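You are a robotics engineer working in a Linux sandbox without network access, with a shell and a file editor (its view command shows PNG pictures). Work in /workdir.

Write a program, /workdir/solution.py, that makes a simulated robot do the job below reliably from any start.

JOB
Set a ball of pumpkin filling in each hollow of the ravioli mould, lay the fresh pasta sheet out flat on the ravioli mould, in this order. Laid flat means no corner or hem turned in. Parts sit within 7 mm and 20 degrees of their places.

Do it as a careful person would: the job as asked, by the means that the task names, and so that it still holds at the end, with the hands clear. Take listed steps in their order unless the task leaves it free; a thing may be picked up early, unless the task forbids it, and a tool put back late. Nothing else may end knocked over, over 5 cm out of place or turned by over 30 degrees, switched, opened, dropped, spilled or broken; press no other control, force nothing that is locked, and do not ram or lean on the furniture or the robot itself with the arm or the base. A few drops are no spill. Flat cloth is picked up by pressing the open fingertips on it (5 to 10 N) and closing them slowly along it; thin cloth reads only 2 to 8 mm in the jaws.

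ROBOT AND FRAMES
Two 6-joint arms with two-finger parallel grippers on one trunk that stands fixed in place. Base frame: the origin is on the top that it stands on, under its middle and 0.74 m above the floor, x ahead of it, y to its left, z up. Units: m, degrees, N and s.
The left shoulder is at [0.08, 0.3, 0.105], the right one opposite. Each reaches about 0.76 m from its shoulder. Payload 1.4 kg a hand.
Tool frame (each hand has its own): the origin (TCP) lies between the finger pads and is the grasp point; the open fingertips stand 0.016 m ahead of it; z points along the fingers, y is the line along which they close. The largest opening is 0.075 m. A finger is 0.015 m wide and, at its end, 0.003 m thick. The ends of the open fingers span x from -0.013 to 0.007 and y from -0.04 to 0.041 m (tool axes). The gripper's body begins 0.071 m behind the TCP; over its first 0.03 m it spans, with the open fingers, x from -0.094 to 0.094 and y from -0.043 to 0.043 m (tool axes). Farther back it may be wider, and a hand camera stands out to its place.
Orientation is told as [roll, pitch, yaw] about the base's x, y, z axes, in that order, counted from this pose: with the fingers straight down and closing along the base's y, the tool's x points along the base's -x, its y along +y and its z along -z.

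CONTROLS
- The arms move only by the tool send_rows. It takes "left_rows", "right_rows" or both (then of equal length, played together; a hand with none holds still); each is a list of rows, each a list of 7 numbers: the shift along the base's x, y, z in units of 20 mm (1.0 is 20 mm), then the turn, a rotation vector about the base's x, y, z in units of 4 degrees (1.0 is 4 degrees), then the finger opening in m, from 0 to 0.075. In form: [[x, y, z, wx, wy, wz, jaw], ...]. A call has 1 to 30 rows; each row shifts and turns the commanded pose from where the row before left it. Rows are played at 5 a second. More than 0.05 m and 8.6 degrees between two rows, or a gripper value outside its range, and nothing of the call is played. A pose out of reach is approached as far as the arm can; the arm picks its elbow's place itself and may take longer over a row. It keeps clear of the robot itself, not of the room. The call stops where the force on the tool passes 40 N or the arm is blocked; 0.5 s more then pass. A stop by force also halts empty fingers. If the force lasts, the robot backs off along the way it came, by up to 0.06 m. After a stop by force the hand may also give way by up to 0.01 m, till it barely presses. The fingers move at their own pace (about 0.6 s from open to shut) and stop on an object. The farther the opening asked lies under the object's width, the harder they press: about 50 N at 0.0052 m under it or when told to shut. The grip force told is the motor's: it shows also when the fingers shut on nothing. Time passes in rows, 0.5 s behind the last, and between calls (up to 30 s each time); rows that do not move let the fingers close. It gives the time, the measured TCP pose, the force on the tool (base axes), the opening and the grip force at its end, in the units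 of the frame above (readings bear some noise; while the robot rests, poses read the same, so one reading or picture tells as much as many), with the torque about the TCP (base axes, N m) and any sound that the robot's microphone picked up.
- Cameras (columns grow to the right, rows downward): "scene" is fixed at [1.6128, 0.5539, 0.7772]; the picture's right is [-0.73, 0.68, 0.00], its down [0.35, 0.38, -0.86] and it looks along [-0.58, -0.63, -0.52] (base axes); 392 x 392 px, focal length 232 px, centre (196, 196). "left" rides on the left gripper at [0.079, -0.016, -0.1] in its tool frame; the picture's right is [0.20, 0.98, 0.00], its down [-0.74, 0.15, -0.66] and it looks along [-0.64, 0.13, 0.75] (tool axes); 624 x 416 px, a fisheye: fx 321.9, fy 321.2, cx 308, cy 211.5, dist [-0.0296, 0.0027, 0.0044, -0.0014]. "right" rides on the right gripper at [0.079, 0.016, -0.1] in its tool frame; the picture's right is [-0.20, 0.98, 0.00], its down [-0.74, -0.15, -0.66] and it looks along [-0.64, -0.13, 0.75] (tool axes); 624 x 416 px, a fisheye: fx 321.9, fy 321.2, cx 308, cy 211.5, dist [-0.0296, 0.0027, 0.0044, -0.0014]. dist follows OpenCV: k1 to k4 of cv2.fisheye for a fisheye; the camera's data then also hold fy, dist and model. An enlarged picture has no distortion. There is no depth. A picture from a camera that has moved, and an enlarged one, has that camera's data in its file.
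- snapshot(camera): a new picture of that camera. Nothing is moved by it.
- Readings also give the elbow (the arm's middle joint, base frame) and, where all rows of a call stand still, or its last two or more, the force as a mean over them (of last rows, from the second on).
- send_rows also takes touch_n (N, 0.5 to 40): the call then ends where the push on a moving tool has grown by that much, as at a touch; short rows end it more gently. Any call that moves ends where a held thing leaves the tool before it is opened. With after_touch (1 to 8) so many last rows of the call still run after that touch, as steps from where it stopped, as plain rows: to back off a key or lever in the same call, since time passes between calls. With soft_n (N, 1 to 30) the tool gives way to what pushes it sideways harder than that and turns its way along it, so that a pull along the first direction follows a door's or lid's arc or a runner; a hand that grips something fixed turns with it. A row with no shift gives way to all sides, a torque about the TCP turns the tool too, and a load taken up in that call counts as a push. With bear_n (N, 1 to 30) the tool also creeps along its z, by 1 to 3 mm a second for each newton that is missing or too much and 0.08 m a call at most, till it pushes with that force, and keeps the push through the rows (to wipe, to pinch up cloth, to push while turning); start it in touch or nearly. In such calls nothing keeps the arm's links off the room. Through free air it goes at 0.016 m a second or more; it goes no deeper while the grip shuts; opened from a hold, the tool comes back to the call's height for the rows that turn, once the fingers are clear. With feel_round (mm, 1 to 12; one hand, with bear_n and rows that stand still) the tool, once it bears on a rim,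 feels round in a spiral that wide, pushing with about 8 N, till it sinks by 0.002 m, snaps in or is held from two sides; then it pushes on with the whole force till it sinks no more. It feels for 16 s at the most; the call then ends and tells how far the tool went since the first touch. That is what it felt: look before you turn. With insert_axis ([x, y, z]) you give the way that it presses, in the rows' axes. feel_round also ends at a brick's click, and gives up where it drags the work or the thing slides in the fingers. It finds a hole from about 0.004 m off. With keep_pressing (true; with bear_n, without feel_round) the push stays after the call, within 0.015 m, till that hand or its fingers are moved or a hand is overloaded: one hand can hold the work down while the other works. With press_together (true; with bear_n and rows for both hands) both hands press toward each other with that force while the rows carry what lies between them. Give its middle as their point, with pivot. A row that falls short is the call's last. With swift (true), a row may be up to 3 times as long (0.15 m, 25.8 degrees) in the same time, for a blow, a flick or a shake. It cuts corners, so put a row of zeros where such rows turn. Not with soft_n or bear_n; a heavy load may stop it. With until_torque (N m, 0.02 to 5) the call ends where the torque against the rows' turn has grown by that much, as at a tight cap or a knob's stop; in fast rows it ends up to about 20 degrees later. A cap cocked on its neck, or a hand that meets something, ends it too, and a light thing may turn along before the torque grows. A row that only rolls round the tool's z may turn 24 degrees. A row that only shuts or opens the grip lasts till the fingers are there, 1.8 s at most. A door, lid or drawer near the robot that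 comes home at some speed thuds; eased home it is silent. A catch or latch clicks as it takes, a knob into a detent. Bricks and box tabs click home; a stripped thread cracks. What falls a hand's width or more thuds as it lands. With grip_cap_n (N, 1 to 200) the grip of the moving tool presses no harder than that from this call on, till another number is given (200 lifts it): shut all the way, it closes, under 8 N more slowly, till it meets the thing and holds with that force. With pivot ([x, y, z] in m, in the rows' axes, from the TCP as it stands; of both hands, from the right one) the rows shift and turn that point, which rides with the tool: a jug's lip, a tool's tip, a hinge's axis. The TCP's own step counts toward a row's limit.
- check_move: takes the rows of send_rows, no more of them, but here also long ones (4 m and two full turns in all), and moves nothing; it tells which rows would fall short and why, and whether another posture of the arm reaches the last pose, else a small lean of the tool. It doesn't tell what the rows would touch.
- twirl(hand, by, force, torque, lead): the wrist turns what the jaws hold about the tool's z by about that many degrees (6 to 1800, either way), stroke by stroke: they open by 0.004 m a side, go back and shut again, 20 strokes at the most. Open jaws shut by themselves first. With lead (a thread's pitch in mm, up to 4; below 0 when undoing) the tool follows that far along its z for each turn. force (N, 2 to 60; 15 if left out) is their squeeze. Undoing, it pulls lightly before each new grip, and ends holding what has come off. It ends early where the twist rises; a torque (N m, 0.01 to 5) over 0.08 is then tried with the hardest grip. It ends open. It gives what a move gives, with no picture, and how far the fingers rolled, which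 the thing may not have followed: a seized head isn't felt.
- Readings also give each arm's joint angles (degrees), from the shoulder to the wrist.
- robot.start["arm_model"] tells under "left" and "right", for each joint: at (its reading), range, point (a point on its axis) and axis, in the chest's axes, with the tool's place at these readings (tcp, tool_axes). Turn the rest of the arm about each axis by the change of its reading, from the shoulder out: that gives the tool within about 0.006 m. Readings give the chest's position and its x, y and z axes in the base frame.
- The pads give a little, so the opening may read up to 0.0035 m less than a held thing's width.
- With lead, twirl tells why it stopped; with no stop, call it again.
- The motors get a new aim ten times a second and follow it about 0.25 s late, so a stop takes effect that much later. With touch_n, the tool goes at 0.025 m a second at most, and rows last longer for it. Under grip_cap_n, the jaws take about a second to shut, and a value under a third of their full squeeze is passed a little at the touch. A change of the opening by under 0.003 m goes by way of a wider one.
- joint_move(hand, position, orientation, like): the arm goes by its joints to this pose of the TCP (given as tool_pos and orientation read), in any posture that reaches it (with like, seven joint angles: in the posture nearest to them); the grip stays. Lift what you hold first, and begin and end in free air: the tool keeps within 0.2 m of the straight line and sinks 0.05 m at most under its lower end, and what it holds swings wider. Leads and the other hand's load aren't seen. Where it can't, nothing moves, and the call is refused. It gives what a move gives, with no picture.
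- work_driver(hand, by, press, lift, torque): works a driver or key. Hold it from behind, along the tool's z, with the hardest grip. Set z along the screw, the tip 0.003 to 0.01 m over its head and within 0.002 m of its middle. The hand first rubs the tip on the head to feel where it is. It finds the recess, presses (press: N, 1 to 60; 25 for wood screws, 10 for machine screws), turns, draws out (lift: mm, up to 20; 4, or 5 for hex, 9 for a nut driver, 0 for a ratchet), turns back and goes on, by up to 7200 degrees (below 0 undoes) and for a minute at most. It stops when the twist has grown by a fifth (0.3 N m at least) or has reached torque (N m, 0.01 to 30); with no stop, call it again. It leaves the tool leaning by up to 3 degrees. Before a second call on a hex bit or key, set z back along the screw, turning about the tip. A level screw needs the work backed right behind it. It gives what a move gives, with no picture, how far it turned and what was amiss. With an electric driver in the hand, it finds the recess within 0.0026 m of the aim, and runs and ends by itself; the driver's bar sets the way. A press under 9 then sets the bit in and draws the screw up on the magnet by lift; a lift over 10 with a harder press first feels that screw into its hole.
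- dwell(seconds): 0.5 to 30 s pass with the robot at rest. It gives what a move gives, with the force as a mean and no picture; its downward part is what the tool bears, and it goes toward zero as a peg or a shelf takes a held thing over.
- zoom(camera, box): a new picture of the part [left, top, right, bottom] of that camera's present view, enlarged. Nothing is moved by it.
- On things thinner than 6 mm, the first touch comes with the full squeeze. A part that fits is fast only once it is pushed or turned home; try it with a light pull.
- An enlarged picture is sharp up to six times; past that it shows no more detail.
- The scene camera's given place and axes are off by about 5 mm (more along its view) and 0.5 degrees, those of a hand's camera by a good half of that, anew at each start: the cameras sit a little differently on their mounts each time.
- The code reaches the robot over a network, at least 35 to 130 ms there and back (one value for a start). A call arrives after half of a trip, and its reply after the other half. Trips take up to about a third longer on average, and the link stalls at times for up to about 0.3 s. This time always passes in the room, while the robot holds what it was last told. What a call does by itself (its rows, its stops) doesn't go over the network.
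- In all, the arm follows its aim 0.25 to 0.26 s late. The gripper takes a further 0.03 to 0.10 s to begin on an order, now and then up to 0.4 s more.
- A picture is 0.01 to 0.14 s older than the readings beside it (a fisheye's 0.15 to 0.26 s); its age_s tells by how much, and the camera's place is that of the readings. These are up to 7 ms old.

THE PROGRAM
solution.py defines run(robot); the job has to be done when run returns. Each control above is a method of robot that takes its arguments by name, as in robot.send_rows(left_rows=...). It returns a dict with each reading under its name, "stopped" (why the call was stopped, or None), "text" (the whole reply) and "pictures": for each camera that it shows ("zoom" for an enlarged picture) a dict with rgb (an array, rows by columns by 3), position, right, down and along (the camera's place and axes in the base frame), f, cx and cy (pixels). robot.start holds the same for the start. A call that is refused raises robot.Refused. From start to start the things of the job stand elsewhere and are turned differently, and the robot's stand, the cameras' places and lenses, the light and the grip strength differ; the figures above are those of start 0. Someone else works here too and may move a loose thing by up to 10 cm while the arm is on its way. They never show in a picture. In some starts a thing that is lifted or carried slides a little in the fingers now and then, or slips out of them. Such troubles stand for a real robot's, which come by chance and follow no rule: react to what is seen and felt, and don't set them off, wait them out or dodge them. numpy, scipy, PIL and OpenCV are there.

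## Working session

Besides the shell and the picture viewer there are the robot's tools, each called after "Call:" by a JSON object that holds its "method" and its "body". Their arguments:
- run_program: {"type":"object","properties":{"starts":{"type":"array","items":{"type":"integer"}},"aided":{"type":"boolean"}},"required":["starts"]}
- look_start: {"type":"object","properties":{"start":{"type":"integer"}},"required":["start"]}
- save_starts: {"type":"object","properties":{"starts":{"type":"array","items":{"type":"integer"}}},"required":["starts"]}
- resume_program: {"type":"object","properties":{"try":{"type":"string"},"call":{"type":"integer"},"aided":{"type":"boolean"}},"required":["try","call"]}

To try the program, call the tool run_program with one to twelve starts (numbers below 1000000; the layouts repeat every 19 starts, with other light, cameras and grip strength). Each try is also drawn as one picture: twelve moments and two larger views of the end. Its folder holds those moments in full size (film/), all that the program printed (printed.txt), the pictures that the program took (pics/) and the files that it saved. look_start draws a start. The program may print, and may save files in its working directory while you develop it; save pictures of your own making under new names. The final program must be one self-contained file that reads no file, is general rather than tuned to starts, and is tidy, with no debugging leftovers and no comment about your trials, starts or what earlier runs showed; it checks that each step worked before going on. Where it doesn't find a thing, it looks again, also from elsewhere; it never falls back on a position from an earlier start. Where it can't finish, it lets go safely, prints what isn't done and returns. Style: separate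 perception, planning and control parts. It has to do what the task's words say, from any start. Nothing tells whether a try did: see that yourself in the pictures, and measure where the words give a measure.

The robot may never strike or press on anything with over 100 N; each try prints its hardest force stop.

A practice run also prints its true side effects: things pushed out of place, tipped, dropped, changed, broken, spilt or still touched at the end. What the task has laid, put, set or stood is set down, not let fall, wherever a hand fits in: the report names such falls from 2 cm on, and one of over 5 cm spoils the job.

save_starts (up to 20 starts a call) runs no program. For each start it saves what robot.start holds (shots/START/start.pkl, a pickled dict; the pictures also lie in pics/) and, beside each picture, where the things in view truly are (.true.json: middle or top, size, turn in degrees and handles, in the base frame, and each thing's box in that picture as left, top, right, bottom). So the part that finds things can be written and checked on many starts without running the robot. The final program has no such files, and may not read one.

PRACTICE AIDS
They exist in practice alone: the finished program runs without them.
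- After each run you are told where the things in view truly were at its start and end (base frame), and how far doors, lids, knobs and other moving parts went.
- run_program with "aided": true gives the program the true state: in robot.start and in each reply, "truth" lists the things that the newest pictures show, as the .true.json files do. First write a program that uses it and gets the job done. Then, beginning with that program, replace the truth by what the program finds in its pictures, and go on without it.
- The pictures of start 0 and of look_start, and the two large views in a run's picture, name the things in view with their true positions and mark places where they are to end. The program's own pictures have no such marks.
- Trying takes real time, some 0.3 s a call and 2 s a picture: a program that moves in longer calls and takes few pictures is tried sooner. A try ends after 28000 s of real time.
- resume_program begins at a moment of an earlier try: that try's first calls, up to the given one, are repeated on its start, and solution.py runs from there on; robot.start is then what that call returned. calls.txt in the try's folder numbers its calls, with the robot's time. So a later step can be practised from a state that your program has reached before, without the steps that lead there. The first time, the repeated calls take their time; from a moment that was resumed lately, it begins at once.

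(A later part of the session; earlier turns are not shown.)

```bash
cd /workdir && cat src/n_plan_sheet.py src/q_search.py src/z_run.py dev/tail.py
```

```text
# The sheet is pinched at the middle of a short hem and drawn lengthwise onto the mould.
# Its pose and the mould's are taken with their x axes pointing the way of that draw.

PINCH_OPENING = 0.034
PINCH = np.array([SHEET[0] - 0.029, 0.0, 0.0])      # the middle between the fingers, on the sheet
FOOTING = PINCH + np.array([[0.023, 0.0, 0.0], [-0.023, 0.0, 0.0]])
# Stations of the fingertips, from the middle of the mould's top. At the entry the sheet hangs free beside the mould,
# whose edge then brushes its tail back.
ENTRY = np.array([-0.15, 0.0, 0.142])
STATIONS = np.array([[-0.13, 0.0, 0.124], [-0.052, 0.0, 0.12], [-0.013, 0.0, 0.098], [0.019, 0.0, 0.072],
                     [0.04, 0.0, 0.05], [0.051, 0.0, 0.03], [0.057, 0.0, 0.013]])
HEAD_LIFTS = (0, 15, 28, 28, 28, 24, 12)      # tilts there that keep the hem's corners off the balls
SIGHTINGS = np.array([[-0.06, 0.0, 0.028], [0.06, 0.0, 0.028]])      # where the empty hand measures that way


@dataclass
class Hold:
    """How the hand holds the sheet: the side to which its camera stands, and its pitch."""
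    kinematics: Kinematics
    side: int
    pitch: float
    skew: float = 0.0        # how much more yaw its camera sees in things than the way of the hand bears out

    @property
    def toe(self):
        """Where the fingers meet the sheet, in tool axes: pitched, they do so with their lower corners."""
        return np.array([FINGERTIP[0] * np.clip(-self.pitch / 20, -1, 1), 0.0, FINGER_REACH])

    def level(self, yaw, point):
        """The pose with both fingertips level at a point, on a sheet of some yaw."""
        return self.rocked(yaw, point, 0)

    def yaw_of(self, pose):
        """The yaw of the sheet that a hand holds in a pose."""
        return heading(pose.R[:, 1]) - 90 - 90 * self.side

    def rock(self, yaw, point, wanted=0):
        """The turn about the pinched fold, nearest to the one wanted, by which the arm reaches a point; or None."""
        outward = np.sign(direction(yaw) @ (self.kinematics.base - point))
        angles = sorted({wanted, *range(min(wanted, 0), 0, 4), *(outward * np.arange(0, 37, 4))},
                        key=lambda angle: abs(angle - wanted))
        return next((angle for angle in angles if self.kinematics.reaches(self.rocked(yaw, point, angle), 3)), None)

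    def rocked(self, yaw, point, angle):
        """The level pose turned about the fold; above zero, the finger nearer to the hem is the lower one."""
        axes = turn(direction(yaw + 90) * np.radians(angle)) @ attitude(0, self.pitch, yaw + 90 * self.side)
        return Pose(point - axes @ self.toe, axes)

    def at(self, yaw, point, lift=0):
        angle = self.rock(yaw, point, -lift)
        if angle is not None:
            return self.rocked(yaw, point, angle)
        return self.kinematics.leaned(self.level(yaw, point)) or self.level(yaw, point)

    def over(self, mould, point, lift=0):
        return self.at(mould.yaw + self.skew, mould.world(point), lift)

    def stations(self, mould, offset=0.0):
        return [self.over(mould, point + offset, lift) for point, lift in zip(STATIONS, HEAD_LIFTS)]


def lane(tips, moulds):
    """The mould's pose as the fingertips' readings have it, from how it was seen with them at two places."""
    first, last = (mould.local(point) for mould, point in zip(moulds, tips))
    axes = about_z(heading(tips[1] - tips[0]) - heading(last - first))
    return Pose(tips[1] - axes @ last, axes)


def holds(kinematics, sheet, mould):
    """Holds with which an arm can pinch the sheet and draw it over the mould, the most upright first."""
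    spot = at_height(sheet.world(PINCH), BLOCK_TOP)
    spot += 0.004 * direction(kinematics.azimuth(spot))
    found = []
    for hold in (Hold(kinematics, side, pitch) for side in (-1, 1) for pitch in range(-45, 34, 3)):
        if all(kinematics.reaches(hold.level(sheet.yaw, spot + z * UP), 2) for z in (0.025, -0.01)):
            rocks = [hold.rock(mould.yaw, point) for point in mould.world([ENTRY, STATIONS[1], STATIONS[-1]])]
            if None not in rocks:
                found.append((abs(hold.pitch) + 0.7 * np.abs(rocks).max(), hold))
    return [hold for _, hold in sorted(found, key=lambda entry: entry[0])]


def footing(sheet, board, shifts=np.zeros(3)):
    """How far inside the block's top both pinching fingers stand, with the sheet shifted."""
    block = Support(board, BLOCK)
    return -np.max([block.overhang(foot + shifts) for foot in sheet.world(FOOTING)], 0)


def strokes(kinematics, sheet, board):
    """Ways of a fingertip on the sheet that slide its hem onto the block, as (start, shift); best first.

    The finger presses near the edge that leads, as cloth can be pulled but not pushed. A far sheet is drawn
    a little off its middle, so that it turns square to the arm, which then reaches it more easily.
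    """
    shifts = grid([0.16, 0.16], 0.004)
    shift = shifts[np.argmin(np.linalg.norm(shifts, axis=1) + (footing(sheet, board, shifts) < 0.017))]
    way = unit(shift)
    block = Support(board, BLOCK)
    places = grid(SHEET - 0.012, 0.005)
    spots = at_height(sheet.p, BLOCK_TOP + SHEET_THICKNESS) + places @ sheet.R.T
    along = way @ sheet.R
    ahead = np.min((SHEET - places[:, :2] * np.sign(along[:2])) / (np.abs(along[:2]) + 1e-6), 1)
    askew = wrap(kinematics.azimuth(sheet.p) + 90 - sheet.yaw, 180) * (kinematics.radius(sheet.p) > 0.5)
    aside = np.abs(np.cross(spots - sheet.world(0.25 * PINCH), way)[:, 2] - 0.0003 * askew)
    lengths = np.linspace(0, min(np.linalg.norm(shift), 0.05), 11)
    on_block = np.array([block.overhang(spots + length * way) < -0.011 for length in lengths])
    room = lengths[np.maximum(np.cumprod(on_block, 0).sum(0) - 1, 0)]
    cost = ahead + 0.6 * aside + 1.5 * (lengths[-1] - room)
    for index in sorted(np.nonzero(room > 0.3 * lengths[-1])[0], key=cost.__getitem__)[:60:6]:
        yield spots[index], room[index] * way


def pressing_poses(kinematics, start, shift):
    """Poses of the shut fingers on a point from which they can make a stroke, the most upright first."""
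    far = max(start, start + shift, key=kinematics.radius) + 0.025 * UP
    far += 0.008 * direction(kinematics.azimuth(far))
    asides = (0, 45, -45, 90, -90) if kinematics.radius(far) < 0.53 else (70, -70, 90, -90)
    for aside in asides:
        pose = kinematics.leaned(tips_at(far, attitude(0, 0, kinematics.azimuth(far) + aside)))
        if pose is not None and pose.R[2, 2] < -0.68:
            yield tips_at(start, pose.R)


class Centring:
    """Strokes of the fingertips that smooth a laid sheet and draw it to the middle of the mould.

    They keep between the hollows and near the edge that leads. All is told in the mould's axes.
    """

    def __init__(self):
        self.count = 0
        self.slack = 0.001         # the part of a stroke that the sheet does not follow
        self.apart = True          # whether the fingers stand apart to draw sideways
        self.last = None           # the sheet's place before the last stroke, and that stroke's way

    def next_stroke(self, sheet):
        """The stroke for a sheet that lies so, as (start, shift, turn, opening); None if it lies well."""
        self.count += 1
        if self.count == 1:
            return self.smoothing(sheet)
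        early = self.count < 5
        if np.linalg.norm(sheet.p) < (0.0035 if early else 0.0045) and abs(sheet.yaw) < (10 if early else 15):
            return None
        if self.last is not None:
            before, way = self.last
            self.slack = np.clip(self.slack - 0.6 * np.clip(sheet.p @ way, before @ way, 0.006), -0.002, 0.008)
            self.apart ^= bool(abs(way[1]) > 0.3 and sheet.p @ way < 0.7 * before @ way)
        x, y, _ = -sheet.p
        lengthwise = abs(x) > abs(y) and (abs(sheet.yaw) < 9 or abs(x) > 0.01)
        start, shift, angle, opening = (self.lengthwise if lengthwise else self.sideways)(sheet)
        self.last = sheet.p, unit(shift)
        return start, shift + self.slack * unit(shift), angle, opening

    @staticmethod
    def smoothing(sheet):
        """Draw out the ridge that the pinch has left beside the leading hem."""
        x = np.clip(sheet.p[0], -0.02, 0.006)
        return np.array([LAID[0] - 0.025 + x, 0.0, 0.0]), np.array([max(0.013 - x, 0.01), 0.0, 0.0]), 0.0, 0.0

    @staticmethod
    def lengthwise(sheet):
        x = np.clip(-sheet.p[0], -0.022, 0.022)
        return np.array([np.copysign(LAID[0] - 0.018 - abs(x), x), 0.0, 0.0]), np.array([x, 0.0, 0.0]), 0.0, 0.0

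    def sideways(self, sheet):
        """This governs the sheet's turn too: by the fingers' own if they stand apart, else by the end they take."""
        shift = np.clip(-sheet.p, -0.022, 0.022)
        angle = -np.clip(sheet.yaw, -10, 10) * (self.apart and abs(sheet.yaw) > 5)
        start = np.array([0.0, np.copysign(LAID[1] - 0.022 - abs(shift[1]), shift[1]), 0.0])
        shift += about_z(angle) @ start - start
        shift[0] = np.clip(shift[0], -0.012, 0.012)
        start[0] = -shift[0] / 2 - (0.0 if self.apart else np.copysign(0.031, sheet.yaw * start[1]))
        return start, shift, angle, 0.059 if self.apart else 0.0


class Workplace:
    """The robot, and where it last saw the mould."""

    SCENE_SPOTS = ((0.42, 0.18), (0.2, -0.12), (0.2, 0.45), (0.5, -0.35), (0.55, 0.55), (0.15, -0.55))
    VIEW_HEIGHT = 0.14

    def __init__(self, robot):
        self.robot = robot
        self.arms = [Arm(robot, side) for side in ('left', 'right')]
        self.scene = View(robot.start['pictures']['scene'])
        self.scene_gains = colour_gains(self.scene)
        self.active = None
        self.mould = None
        self.lost = False          # whether the last close view failed to show the mould
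        self.demand = 0.55         # the support asked of a close view; lowered after each false alarm

    def use(self, arm):
        """Hand the work to an arm; the other one goes out of its way."""
        if arm is not self.active:
            for other in self.arms:
                if other is not arm:
                    other.travel(parking_pose(other.kinematics), 0.12)
        self.active = arm
        return arm

    def arms_for(self, *points):
        """Both arms: first the one at work while it reaches the points with ease, else the nearer one."""
        def strain(arm):
            return max(arm.kinematics.radius(point) for point in points) - 0.12 * (arm is self.active)
        return sorted(self.arms, key=strain)

    def scene_view(self, point, half):
        """An enlarged picture of the scene camera round a point, or None if that is out of its sight."""
        size = np.array(self.scene.rgb.shape[1::-1])
        pixel = self.scene.project(at_height(point, MOULD_TOP))
        depth = self.scene.camera.local(at_height(point, MOULD_TOP))[2]
        if depth < 0.1:
            return None
        radius = np.clip(half * self.scene.focal[0] / depth, 25, size.min() / 2)
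        if np.any(np.abs(pixel - size / 2) > size / 2 + radius / 2):
            return None
        pixel = np.clip(pixel, radius, size - radius)
        box = [int(value) for value in np.r_[pixel - radius, pixel + radius]]
        return View(self.robot.zoom(camera='scene', box=box)['pictures']['zoom'], self.scene_gains)

    def hand_view(self, arm, point, height=VIEW_HEIGHT, yaw=None):
        """Take a hand's camera over a point; gives its view, or None if it cannot get there."""
        try:
            self.use(arm)
            ways = (arm.way_to(pose, min(height, 0.1)) for pose in view_poses(arm.kinematics, point, height, yaw))
            way = next(filter(None, ways), None)
            if way is not None:
                arm.follow(way)
                return arm.look()
        except Interrupted as reason:
            debug('view interrupted', reason)
            self.back_off()
        return None

    def views(self, hints, arms):
        """Views of the table for a thing that is not in sight, the likeliest and quickest first."""
        spots = [np.array([x, y, 0.0]) for x, y in self.SCENE_SPOTS]
        for point in hints:
            yield self.hand_view(min(arms, key=self.arms_for(point).index), point)
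        for point in hints + spots:
            yield self.scene_view(point, 0.3)
        for arm in arms:
            inward = -np.sign(arm.kinematics.base[1])
            for radius, azimuth in ((0.38, 0), (0.38, 35), (0.38, 70), (0.2, 25), (0.25, -55)):
                yield self.hand_view(arm, arm.kinematics.base + radius * direction(inward * azimuth))
            for point in spots[:3]:
                yield self.scene_view(point, 0.3)

    def search(self, finder, hints=(), arms=None):
        """What a finder first makes out in a view of the table, or None."""
        found = (finder(view) for view in self.views(list(hints), arms or self.arms) if view is not None)
        return next((thing for thing in found if thing is not None), None)

    def search_mould(self, arms=None):
        def anywhere(view):
            return find_mould(view, np.array([0.35, 0.0, 0.0]), 0.6, tilt_spread=3.0 if view.fisheye else 0.7)

        mould = self.search(anywhere, [] if self.mould is None else [self.mould.p], arms)
        if mould is None:
            raise Unfinished('the mould was not found')
        self.mould = mould if self.mould is None else mould.facing(self.mould.yaw)

    def survey_mould(self, arm, height=VIEW_HEIGHT, across=False):
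        """Look at the whole mould with a hand's camera, following it if it was moved; gives that view."""
        for _ in range(4):
            view = self.hand_view(arm, self.mould.p, height, self.mould.yaw + 90 if across else None)
            if view is not None and not arm.pose_errors:
                view = arm.balanced_view()
            found = None if view is None else find_mould(view, self.mould.p, 0.15)
            if found is None:
                self.search_mould([arm])
                continue
            moved = flat_distance(found.p, self.mould.p)
            if self.lost and moved < 0.012:
                self.demand = max(0.35, self.demand - 0.1)
            self.mould, self.lost = found.facing(self.mould.yaw), False
            if moved < 0.04:
                self.mould = arm.calibrate(self.mould)
                debug('survey', arm.side, self.mould.p * 1000, round(self.mould.yaw, 1))
                return arm.last_view()
        raise Unfinished('the mould could not be seen from close by')

    def track_mould(self, view):
        """The mould in a close view, if it is still where it was."""
        mould = find_mould(view, self.mould.p, 0.028, self.mould.yaw, least=self.demand)
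        self.mould, self.lost = mould or self.mould, mould is None
        return mould

    def back_off(self):
        """Take the working hand up and away from whatever has stopped it."""
        with contextlib.suppress(Interrupted):
            if self.active is not None:
                self.active.rise(max(0.07, min(0.14, self.active.aim.p[2] + 0.02)), 0.01)

    def withdraw(self):
        """Set down what a hand still holds, and take the hands clear."""
        for arm in self.arms:
            arm.set_down()
            with contextlib.suppress(Interrupted):
                arm.rise(0.14)
                arm.travel(parking_pose(arm.kinematics), 0.14)


def run(robot):
    place = Workplace(robot)
    try:
        Filling(place).run()
        Covering(place).run()
    except (Unfinished, Interrupted) as reason:
        print('Not done:', reason)
    place.withdraw()

# ---- development only
import pickle as _pk, traceback as _tb
np.set_printoptions(precision=1,suppress=True,linewidth=200)
_T=[0,0]
def debug(*a):
    with open('dbg.txt','a') as f: print(f'[{_T[0]} {_T[1]:.0f}s]',*a,file=f)
class _Proxy:
    def __init__(s,robot):
        s.r=robot;s.Refused=robot.Refused;s.start=dict(robot.start);s.log=[];s.last=s.start;s.truth=None
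        if 'arm_model' not in s.start: s.start['arm_model']=_ARM
        if 'left_tool_pos' not in s.start:
            s.start.update(robot.dwell(seconds=0.5));s.last=s.start
        if 'scene' not in s.start.get('pictures',{}): s.start['pictures']=robot.snapshot(camera='scene')['pictures']
        for c in('left','right'):
            if c not in s.start['pictures']: s.start['pictures'].update(robot.snapshot(camera=c)['pictures'])
    def __getattr__(s,name):
        def call(**kw):
            r=getattr(s.r,name)(**kw);_T[0]+=1
            if 'time_s' in r:
                s.last=r;_T[1]=r['time_s']
                extra=[l for l in r['text'].split('\n') if not l.startswith(('left_','right_','time_s','chest','left joints','right joints','stops so far'))]
                if extra: debug('!',[e[:150] for e in extra],r['left_tool_pos'],r['left_joint angles'])
            for k,p in r.get('pictures',{}).items():
                side=kw['camera'] if kw['camera']!='scene' else 'left'
                s.truth=r.get('truth')
                s.log.append(dict(tag=f"c{_T[0]} {_T[1]:.0f}s",cam=kw['camera'],pic=p,p=np.array(s.last[side+'_tool_pos']),R=attitude(*s.last[side+'_orientation']),w=s.last[side+'_gripper_width'],truth=r.get('truth')))
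            return r
        return call
_run=globals().get('experiment') or run
def run(robot):
    p=_Proxy(robot)
    try: _run(p)
    except Exception as e:
        print('CRASH',repr(e),[(f.name,f.lineno) for f in _tb.extract_tb(e.__traceback__)][-5:]);raise SystemExit(1)
    finally:
        _pk.dump(p.log,open('log.pkl','wb'))
_ARM={'left': {'at': [0.23, 24.85, 0.0, 72.66, 82.2, 89.78, 0.48], 'range': [[-148.0, 173.0], [-88.0, 118.0], [0.0, 0.0], [2.0, 175.0], [-88.0, 88.0], [2.0, 178.0], [-118.0, 118.0]], 'point': [[0.06, 0.3, -0.0409], [0.08, 0.2999, 0.0], [0.08, 0.2999, 0.0], [0.1909, 0.2994, 0.2396], [0.4417, 0.2984, 0.2671], [0.4815, 0.2983, 0.1933], [0.4422, 0.2983, 0.1578]], 'axis': [[0.0, 0.0, -1.0], [0.004, 1.0, 0.0], [0.0, 0.0, 0.0], [0.004, 1.0, 0.0], [0.004, 1.0, 0.0], [1.0, -0.004, 0.0051], [-0.005, 0.0038, 1.0]], 'slides': [False, False, False, False, False, False, False], 'tcp': [0.3989, 0.2976, 0.0265], 'tool_axes': [[-1.0, -0.0043, -0.005], [-0.0043, 1.0, -0.0038], [0.005, -0.0038, -1.0]]}, 'right': {'at': [0.26, 24.9, 0.0, 72.73, 81.94, 89.71, 0.53], 'range': [[-148.0, 173.0], [-88.0, 118.0], [0.0, 0.0], [2.0, 175.0], [-88.0, 88.0], [2.0, 178.0], [-118.0, 118.0]], 'point': [[0.06, -0.3, -0.0409], [0.08, -0.2999, 0.0], [0.08, -0.2999, 0.0], [0.1911, -0.2994, 0.2395], [0.4419, -0.2982, 0.2664], [0.482, -0.2981, 0.1927], [0.4427, -0.2981, 0.1571]], 'axis': [[0.0, 0.0, 1.0], [-0.0046, 1.0, 0.0], [0.0, 0.0, 0.0], [-0.0046, 1.0, 0.0], [-0.0046, 1.0, 0.0], [-1.0, -0.0046, -0.0074], [0.0074, 0.0051, -1.0]], 'slides': [False, False, False, False, False, False, False], 'tcp': [0.3997, -0.2972, 0.0258], 'tool_axes': [[-1.0, 0.0047, -0.0074], [0.0047, 1.0, 0.0051], [0.0074, 0.0051, -1.0]]}}
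def true_sheet(place,rel=False):
    robot=place.robot
    if robot.start.get('truth') is None: return ''
    T=robot.truth or []
    if rel: place.scene_view(place.mould.p,0.2);T=robot.truth or []
    for t in T:
        if t['name']=='ravioli mould' and 'centre' in t: _M[:]=[Pose(at_height(t['centre'],MOULD_TOP),about_z(t['yaw']))]
    fmt=lambda a: str((np.array(a)*1000).round().astype(int).tolist()).replace(' ','')
    out=''
    for x in T:
        if x['name']=='fresh pasta sheet':
            C=np.array(x['own_corners'])
            if rel:
                m=_M[0].facing(place.mould.yaw);out+=f"TRUE {fmt(m.local(np.array(x['centre'])))} {fmt(m.local(C))} {x['lies_open']} top {x['top_z']}"
            else: out+=f"TRUE {fmt(x['centre'])} {heading(C[0]+C[3]-C[1]-C[2]):.1f} hem {fmt((C[0]+C[3])/2)}"
        if x['name']=='pasta board' and not rel: out+=f" board {fmt(x['centre'][:2])} {x['yaw']}"
    return out
_M=[]
def true_balls(place):
    T=place.robot.truth or [];ms=[t for t in T if t['name']=='ravioli mould' and 'centre' in t]
    if not ms: return ''
    m=Pose(at_height(ms[0]['centre'],MOULD_TOP),about_z(ms[0]['yaw']));o=[]
    for b in T:
        if b['name']!='pumpkin filling ball': continue
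        d=m.local(np.array(b['centre']))-HOLLOWS;d=d[np.linalg.norm(d[:,:2],axis=1).argmin()]*1000
        if np.hypot(*d[:2])<25: o.append(f"{d[0]:.0f},{d[1]:.0f},z{d[2]+26:.0f},t{b.get('tilt')}")
    return ' '.join(o)
def keep(place,arm,*extra):
    e=[e for e in place.robot.log if e['cam']==arm.side][-1]
    e['extra']=[(x.p,x.R) if isinstance(x,Pose) else x for x in extra]
_look=Arm.last_view
def _last_view(self):
    e=[e for e in self.robot.log if e['cam']==self.side][-1]
    e['true']=(self.tool.p,self.tool.R);e['mount']=self.mount;e['gains']=self.gains.copy()
    return _look(self)
Arm.last_view=_last_view
```

```bash
cd /workdir && cat src/p_arm.py src/r_fill.py
```

```text
# ================================================================ CONTROL

class Unfinished(Exception):
    """The job cannot go on."""


class Interrupted(Exception):
    """A move was stopped, fell short or had no clear way."""


class Arm:
    """One arm: its readings, its moves and its camera."""

    def __init__(self, robot, side):
        self.robot, self.side = robot, side
        self.kinematics = Kinematics(robot.start['arm_model'][side], np.array(robot.start['chest position']))
        self._note(robot.start)
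        self._sent = self._read
        self.jaw = min(self.opening, FULL_OPENING)
        self.mount_errors, self.pose_errors = [], []
        self.gains = np.ones(3)
        self._keep(robot.start['pictures'][side])

    def _note(self, reply):
        self._read = Pose(np.array(reply[self.side + '_tool_pos']), attitude(*reply[self.side + '_orientation']))
        self.opening = reply[self.side + '_gripper_width']
        self.force = np.array(reply[self.side + '_contact_force'])

    @property
    def tool(self):
        return self.kinematics.true(self._read)

    @property
    def aim(self):
        return self.kinematics.true(self._sent)

    def _rows(self, poses):
        path = [self._sent] + [self.kinematics.read(pose) for pose in poses]
        return [[*map(float, (b.p - a.p) / 0.02), *map(float, np.degrees(turn_of(b.R @ a.R.T)) / 4), float(self.jaw)]
                for a, b in zip(path, path[1:])]

    def _send(self, rows, **options):
        for first in range(0, len(rows), 30):
            reply = self.robot.send_rows(**{self.side + '_rows': rows[first:first + 30]}, **options)
            self._note(reply)
            if reply['stopped'] or 'out of reach' in reply['text']:
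                self._sent = self._read
                raise Interrupted(reply['stopped'] or 'out of reach')

    def can(self, way, onward=()):
        """Whether the arm gets along a way, and on through a few more poses, without meeting the robot."""
        some = way[::-1][::1 + len(way) // (30 - len(onward))][::-1] + list(onward)
        try:
            return 'every row is in reach' in self.robot.check_move(**{self.side + '_rows': self._rows(some)})['text']
        except self.robot.Refused:
            return False

    def play(self, poses, rest=1):
        """Go through poses, a row for each unless it is too long, and rest at the last."""
        poses = [pose for a, b in zip([self.aim] + poses, poses) for pose in straight(a, b, 0.046, 8.2)]
        self._send(self._rows(poses + poses[-1:] * rest))
        self._sent = self.kinematics.read(poses[-1])

    def follow(self, way):
        """Play a way that ends in free air, and make up for an aim that has come apart from the robot's own."""
        self.play(way)
        if steps_between(self._sent, self._read, 0.004, 2.0) > 1:
            debug('resync', (self._read.p - self._sent.p) * 1000, np.degrees(turn_of(self._read.R @ self._sent.R.T)))
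            self._sent = self._read
            self.line(way[-1])

    def line(self, goal, step=0.02, rest=1):
        self.play(self.kinematics.line(self.aim, goal, step), rest)

    def shift(self, offset, step=0.02, rest=1):
        self.play(straight(self.aim, self.aim.shifted(offset), step), rest)

    def settle(self, point, step=0.01, tolerance=0.0008):
        """Bring the TCP to a point in free air, making up for what the soft joints leave."""
        self.shift(point - self.aim.p, step)
        for _ in range(3):
            left = point - self.tool.p
            if not tolerance < np.linalg.norm(left) < 0.008:
                break
            self.shift(left, step)

    def press_down(self, free, most, give=0.0065, force=18):
        """Sink by free, then in small steps until the joints give way or the force grows by so much.

        Tells whether that happened within most.
        """
        start, trailing, unloaded = self.aim.p[2], 0.003, self.force[2]
        self.shift(-free * UP, 0.005)
        while True:
            lag = self.tool.p[2] - self.aim.p[2]
            trailing = min(trailing, lag)
            bears = lag - trailing >= give or lag - trailing >= 0.0025 and self.force[2] - unloaded >= force
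            if bears or start - self.aim.p[2] > most:
                debug('bears', round((lag - trailing) * 1000, 1), round(self.force[2] - unloaded, 1))
                return bears
            self.shift(-0.0025 * UP)

    def drag(self, shift, angle=0.0):
        """Draw the pressed fingertips by a shift, leading them as far as friction makes them trail, and turn them."""
        start, way = self.tool.p, unit(shift)
        for _ in range(7):
            left = np.linalg.norm(shift) - (self.tool.p - start) @ way
            if left < 0.0015 and not angle or flat_distance(self.tool.p, self.aim.p) > 0.03 or self.force @ way < -22:
                break
            step = self.aim.slid([*(0.8 * left + 0.001) * way[:2], np.radians(angle)])
            self.play(straight(self.aim, step, 0.005, 3.0))
            angle = 0.0

    def let_up(self, height):
        """Take the strain off pressed fingertips and lift them."""
        self.line(Pose(self.tool.p + height * UP, self.aim.R), 0.008, rest=0)

    def rise(self, height, step=0.02):
        if self.aim.p[2] < height - 0.003:
            goal = Pose(at_height(self.aim.p, height), self.aim.R)
            self.line(self.kinematics.leaned(goal, 2) or goal, step, rest=0)

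    def way_to(self, goal, clearance=0.085, step=0.035, onward=()):
        """A clear way to a pose from which the arm gets on through a few more, or None."""
        if not self.kinematics.reaches(goal, 1):
            return None
        return next((way for way in self.kinematics.routes(self.aim, goal, clearance, step)
                     if self.can(way, onward)), None)

    def travel(self, goal, clearance=0.085, step=0.035):
        way = self.way_to(goal, clearance, step)
        if way is None:
            raise Interrupted('no clear way')
        self.follow(way)

    def set_jaws(self, *openings, **options):
        """Stand still and take the fingers through openings, a row for each."""
        self.jaw = openings[-1]
        self._send([[0.0] * 6 + [float(opening)] for opening in openings + openings[-1:] * 2], **options)

    def set_down(self):
        """Lower what the fingers hold until it rests on something, and let it go."""
        if self.jaw < 0.001 and self.opening > 0.0011:
            with contextlib.suppress(Interrupted):
                self.press_down(0.005, self.tool.p[2], 0.002)
            with contextlib.suppress(Interrupted):
                self.set_jaws(self.opening + 0.015)

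    def _keep(self, picture):
        self._picture = picture
        if self.opening > 0.045 and len(self.mount_errors) < 15:
            error = mount_error(picture, self._read, self.opening)
            self.mount_errors += [] if error is None else [error]

    @property
    def mount(self):
        """The camera's shift on its mount; between an even number of findings, the given place decides."""
        return np.median(self.mount_errors + [np.zeros(3)] * (1 - len(self.mount_errors) % 2), 0)

    def look(self):
        self._keep(self.robot.snapshot(camera=self.side)['pictures'][self.side])
        return self.last_view()

    def last_view(self):
        return hand_view(self._picture, self._read, self.tool, self.opening, self.mount, self.gains)

    def balanced_view(self):
        """The last view, which has to show mostly the table, after learning the camera's colour cast from it."""
        self.gains *= colour_gains(self.last_view())
        debug('gains', self.gains * 100)
        return self.last_view()

    def calibrate(self, mould):
        """Learn the hand's true tilt and height from the level mould just seen; gives the mould as it truly lies."""
        before = self.tool
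        levelling = np.cross(mould.R[:, 2], UP)
        sunk = MOULD_TOP - (before.p + turn(levelling) @ (mould.p - before.p))[2]
        self.pose_errors.append(self.kinematics.error + [sunk * UP, levelling @ self.kinematics.swing(before.p)])
        self.kinematics.error = np.median(self.pose_errors, 0)
        return self.tool.carrying(before, mould)


class Filling:
    """The first step: a ball into each hollow."""

    GRIP = np.array([-0.001, 0.0, 0.014])      # where a ball's middle is held, in tool axes
    OPENING = 0.05
    HOVER = 0.07
    ROOMS = (0.012, 0.025, 0.004)              # to spare from the robot's body, tried in turn

    def __init__(self, place):
        self.place = place
        self.filled = np.zeros(len(HOLLOWS), bool)
        self.loose = []            # where balls were seen to lie
        self.sources = []          # where balls were gripped
        self.sightings = self.look_round([])
        self.setbacks = 0
        self.pitch = None          # of the hand while it carries a ball, which so stays upright

    def run(self):
        self.place.search_mould()
        for _ in range(50):
            try:
                if self.pitch is not None:
                    self.deliver(self.place.active)
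                elif not self.filled.all():
                    self.fetch()
                elif self.inspect(self.place.active):
                    return
            except Interrupted as reason:
                debug('interrupted', reason)
                self.setbacks += 1
                self.place.back_off()
        raise Unfinished(f'{np.sum(~self.filled)} of the hollows have no ball')

    def inspect(self, arm):
        """Look at the whole mould and note which hollows hold a ball; whether all do."""
        if self.pitch is None:
            arm.jaw = 0.0 if len(arm.mount_errors) > 2 else FULL_OPENING
        view = self.place.survey_mould(arm, Workplace.VIEW_HEIGHT if self.pitch is None else self.HOVER)
        covered, seen = filled_hollows(view, self.place.mould)
        if self.pitch is None:
            self.filled = np.where(seen, covered, self.filled)
        if 0 < covered.sum() < 6 or not seen.all(): debug('inspect', covered.astype(int), seen.astype(int), true_balls(self.place))
        return self.filled.all()

    def next_hollow(self, arm):
        hollows = self.place.mould.world(HOLLOWS)
        index = min(np.nonzero(~self.filled)[0], key=lambda i: arm.kinematics.radius(hollows[i]))
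        return index, hollows[index]

    def loose_in(self, view):
        """The balls in a view that lie on the table, the platter or the mould, but in no hollow."""
        def is_loose(ball):
            point = ball.on_level(BALL_HEIGHT)
            distance = np.linalg.norm(point - view.camera.p)
            fits = np.linalg.norm(ball.p - point) < 0.03 + 0.18 * distance and (distance < 0.45 or not view.fisheye)
            seated = min(flat_distance(ball.on_level(SEAT_HEIGHT), hollow)
                         for hollow in self.place.mould.world(HOLLOWS)) < np.clip(0.12 * distance, 0.02, 0.045)
            return ball.sight[2] < -0.2 and fits and not seated and -0.1 < point[0] < 0.8 and abs(point[1]) < 0.85

        return list(filter(is_loose, find_balls(view)))

    def look_round(self, hints):
        """The places of loose balls, a list for each view of the table that shows some."""
        for view in self.place.views(hints, self.place.arms):
            balls = [] if view is None else self.loose_in(view)
            if balls:
                yield [ball.on_level(BALL_HEIGHT) for ball in balls]

    def crowded(self, point, axes):
        """Whether another ball lies where the open fingers come down round a point."""
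        fingers = np.array([self.OPENING / 2 + 0.005, 0.008])
        return any(outside((other - point) @ about_z(heading(axes[:, 1])), fingers) < BALL_RADIUS
                   for other in self.loose if flat_distance(other, point) > 0.022)

    def stance(self, arm, point, pitch, choosy=False):
        """An attitude of a pitch in which the arm gets to a point with room to spare from the robot, or None."""
        room = self.ROOMS[self.setbacks % len(self.ROOMS)]
        ways = (-unit(at_height(point, 0)), -direction(arm.kinematics.azimuth(point)))
        spots = [at_height(point + room * way, z) for way in ways for z in (0.06, 0.024)]
        for axes in stances(arm.kinematics, point, pitch):
            if not (choosy and self.crowded(point, axes)) and arm.way_to(
                    Pose(at_height(point, 0.024), axes), onward=[Pose(spot, axes) for spot in spots]):
                return axes
        return None

    def fetch(self):
        """Take a loose ball, with an arm and at a pitch that serve for setting it down too."""
        self.loose = self.loose or next(self.sightings, [])
        if not self.loose:
            if self.inspect(self.place.arms_for(self.place.mould.p)[0]):
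                return
            raise Unfinished(f'no ball was found for {np.sum(~self.filled)} of the hollows')
        middle = np.median(self.sources or self.loose, 0)
        arms = self.place.arms_for(middle, self.place.mould.p)
        self.loose.sort(key=lambda point: (flat_distance(point, middle) > 0.25, arms[0].kinematics.radius(point)))
        guess = self.loose[0]
        for arm in arms:
            self.place.use(arm)
            if not arm.pose_errors and self.inspect(arm):
                return
            hollow = self.next_hollow(arm)[1]
            for choosy, pitch in itertools.product((True, False), pitches()):
                if next(stances(arm.kinematics, hollow, pitch), None) is None:
                    continue
                axes = self.stance(arm, guess, pitch, choosy)
                if axes is not None and self.stance(arm, hollow, pitch) is not None:
                    self.pitch = pitch if self.take(arm, guess, axes, choosy) else None
                    if self.pitch is None: debug('take failed', arm.side, guess * 1000, 'pitch', pitch, round(arm.opening * 1000, 1))
                    if not choosy: debug('crowded')
                    return
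        debug('no stance', guess * 1000)
        self.loose.pop(0)
        self.setbacks += 1

    def take(self, arm, guess, axes, choosy):
        """Close in on the ball at a guess and grip it; whether that worked."""
        arm.jaw = self.OPENING
        arm.travel(Pose(at_height(guess, self.HOVER + 0.005), axes), self.HOVER + 0.005)
        low = False
        for _ in range(5):
            seen = sorted((ball.p for ball in self.loose_in(arm.look()) if ball.whole > 0.4),
                          key=lambda point: flat_distance(point, guess))
            there = bool(seen) and flat_distance(seen[0], guess) < (0.015 if low else 0.04)
            if not low or not there:
                self.loose = seen + [old for old in self.loose
                                     if all(flat_distance(old, new) > 0.03 for new in seen + [guess])]
            if not there or choosy and not low and self.crowded(seen[0], axes):
                break
            guess = seen[0]
            grasp = Pose(guess - axes @ self.GRIP, axes)
            if low and flat_distance(grasp.p, arm.tool.p) < 0.007:
                arm.settle(grasp.p)
                arm.set_jaws(0.0, grip_cap_n=7)
                if self.holds(arm):
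                    self.loose = [other for other in self.loose if flat_distance(other, guess) > 0.022]
                    self.sources.append(guess)
                    self.sightings = self.look_round([np.median(self.sources, 0)])
                    return True
                arm.set_jaws(self.OPENING)
                break
            low = flat_distance(grasp.p, arm.tool.p) < 0.025
            if low:
                over = Pose(at_height(grasp.p, max(arm.aim.p[2] - 0.02, grasp.p[2] + 0.014)), axes)
                arm.play(straight(arm.aim, over, 0.02) + straight(over, grasp.shifted(0.012 * UP), 0.012))
            else:
                arm.travel(Pose(at_height(grasp.p, self.HOVER + 0.005), axes), self.HOVER + 0.005)
        return False

    @staticmethod
    def holds(arm):
        return 0.018 < arm.opening < 0.036

    def deliver(self, arm):
        """Carry the held ball over an empty hollow and set it in."""
        index, hollow = self.next_hollow(arm)
        axes = next((axes for pitch in pitches(self.pitch)
                     for axes in [self.stance(arm, hollow, pitch)] if axes is not None), None)
        if axes is None:
            raise Unfinished('a hollow is out of reach')
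        start, grip, clearance = arm.tool.p, self.GRIP, 0.0025
        arm.travel(Pose(at_height(hollow - axes @ self.GRIP, self.HOVER - 0.003), axes), self.HOVER, 0.03)
        for attempt in range(8):
            if not self.holds(arm):
                debug('lost ball')
                self.pitch, self.loose = None, []
                self.sightings = self.look_round([arm.tool.p, (arm.tool.p + start) / 2, self.sources[-1]])
                self.inspect(arm)
                return
            view = arm.look()
            mould = self.place.track_mould(view)
            if mould is None:
                debug('mould lost')
                self.inspect(arm)
                return
            ball = ball_near(view, arm.tool.world(grip))
            if ball is not None and ball.whole > 0.52:
                grip = arm.tool.local(ball.p)
            error = self.way_to_seat(arm, grip, mould, index, clearance)
            sideways = np.hypot(*error[:2])
            if attempt > 2: debug('put', index, 'err', error * 1000)
            if error[2] > -0.003 and sideways < (0.0013 if attempt < 4 else 0.003):
                if self.release(arm):
                    self.pitch, self.filled[index] = None, True
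                    arm.rise(self.HOVER)
                    return
                clearance += 0.004
                arm.shift(0.005 * UP)
            elif sideways > 0.004 and error[2] < -0.008:
                arm.shift(at_height(error, 0), rest=0)
                arm.settle(arm.aim.p + (error[2] + 0.005) * UP)
            else:
                arm.settle(arm.tool.p + error)

    @staticmethod
    def release(arm):
        """Let the ball go; if the fingers catch on the hollow's wall instead, shut them on it again."""
        wide = arm.opening + 0.009
        arm.set_jaws(wide)
        if arm.opening < wide - 0.003:
            arm.set_jaws(wide)
        if arm.opening < wide - 0.003:
            debug('jammed', arm.opening)
            arm.set_jaws(0.0)
        return arm.jaw > 0

    @staticmethod
    def way_to_seat(arm, grip, mould, index, clearance):
        """The shift that centres the held ball in a hollow, with the fingertips just clear of the mould."""
        error = HOLLOWS[index] - mould.local(arm.tool.world(grip))
        tips = arm.tool.world([[x, y, FINGER_REACH] for x in (-0.005, 0.005) for y in (-0.017, 0.017)])
        error[2] = clearance - mould.local(tips)[:, 2].min()
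        return about_z(mould.yaw) @ error
```

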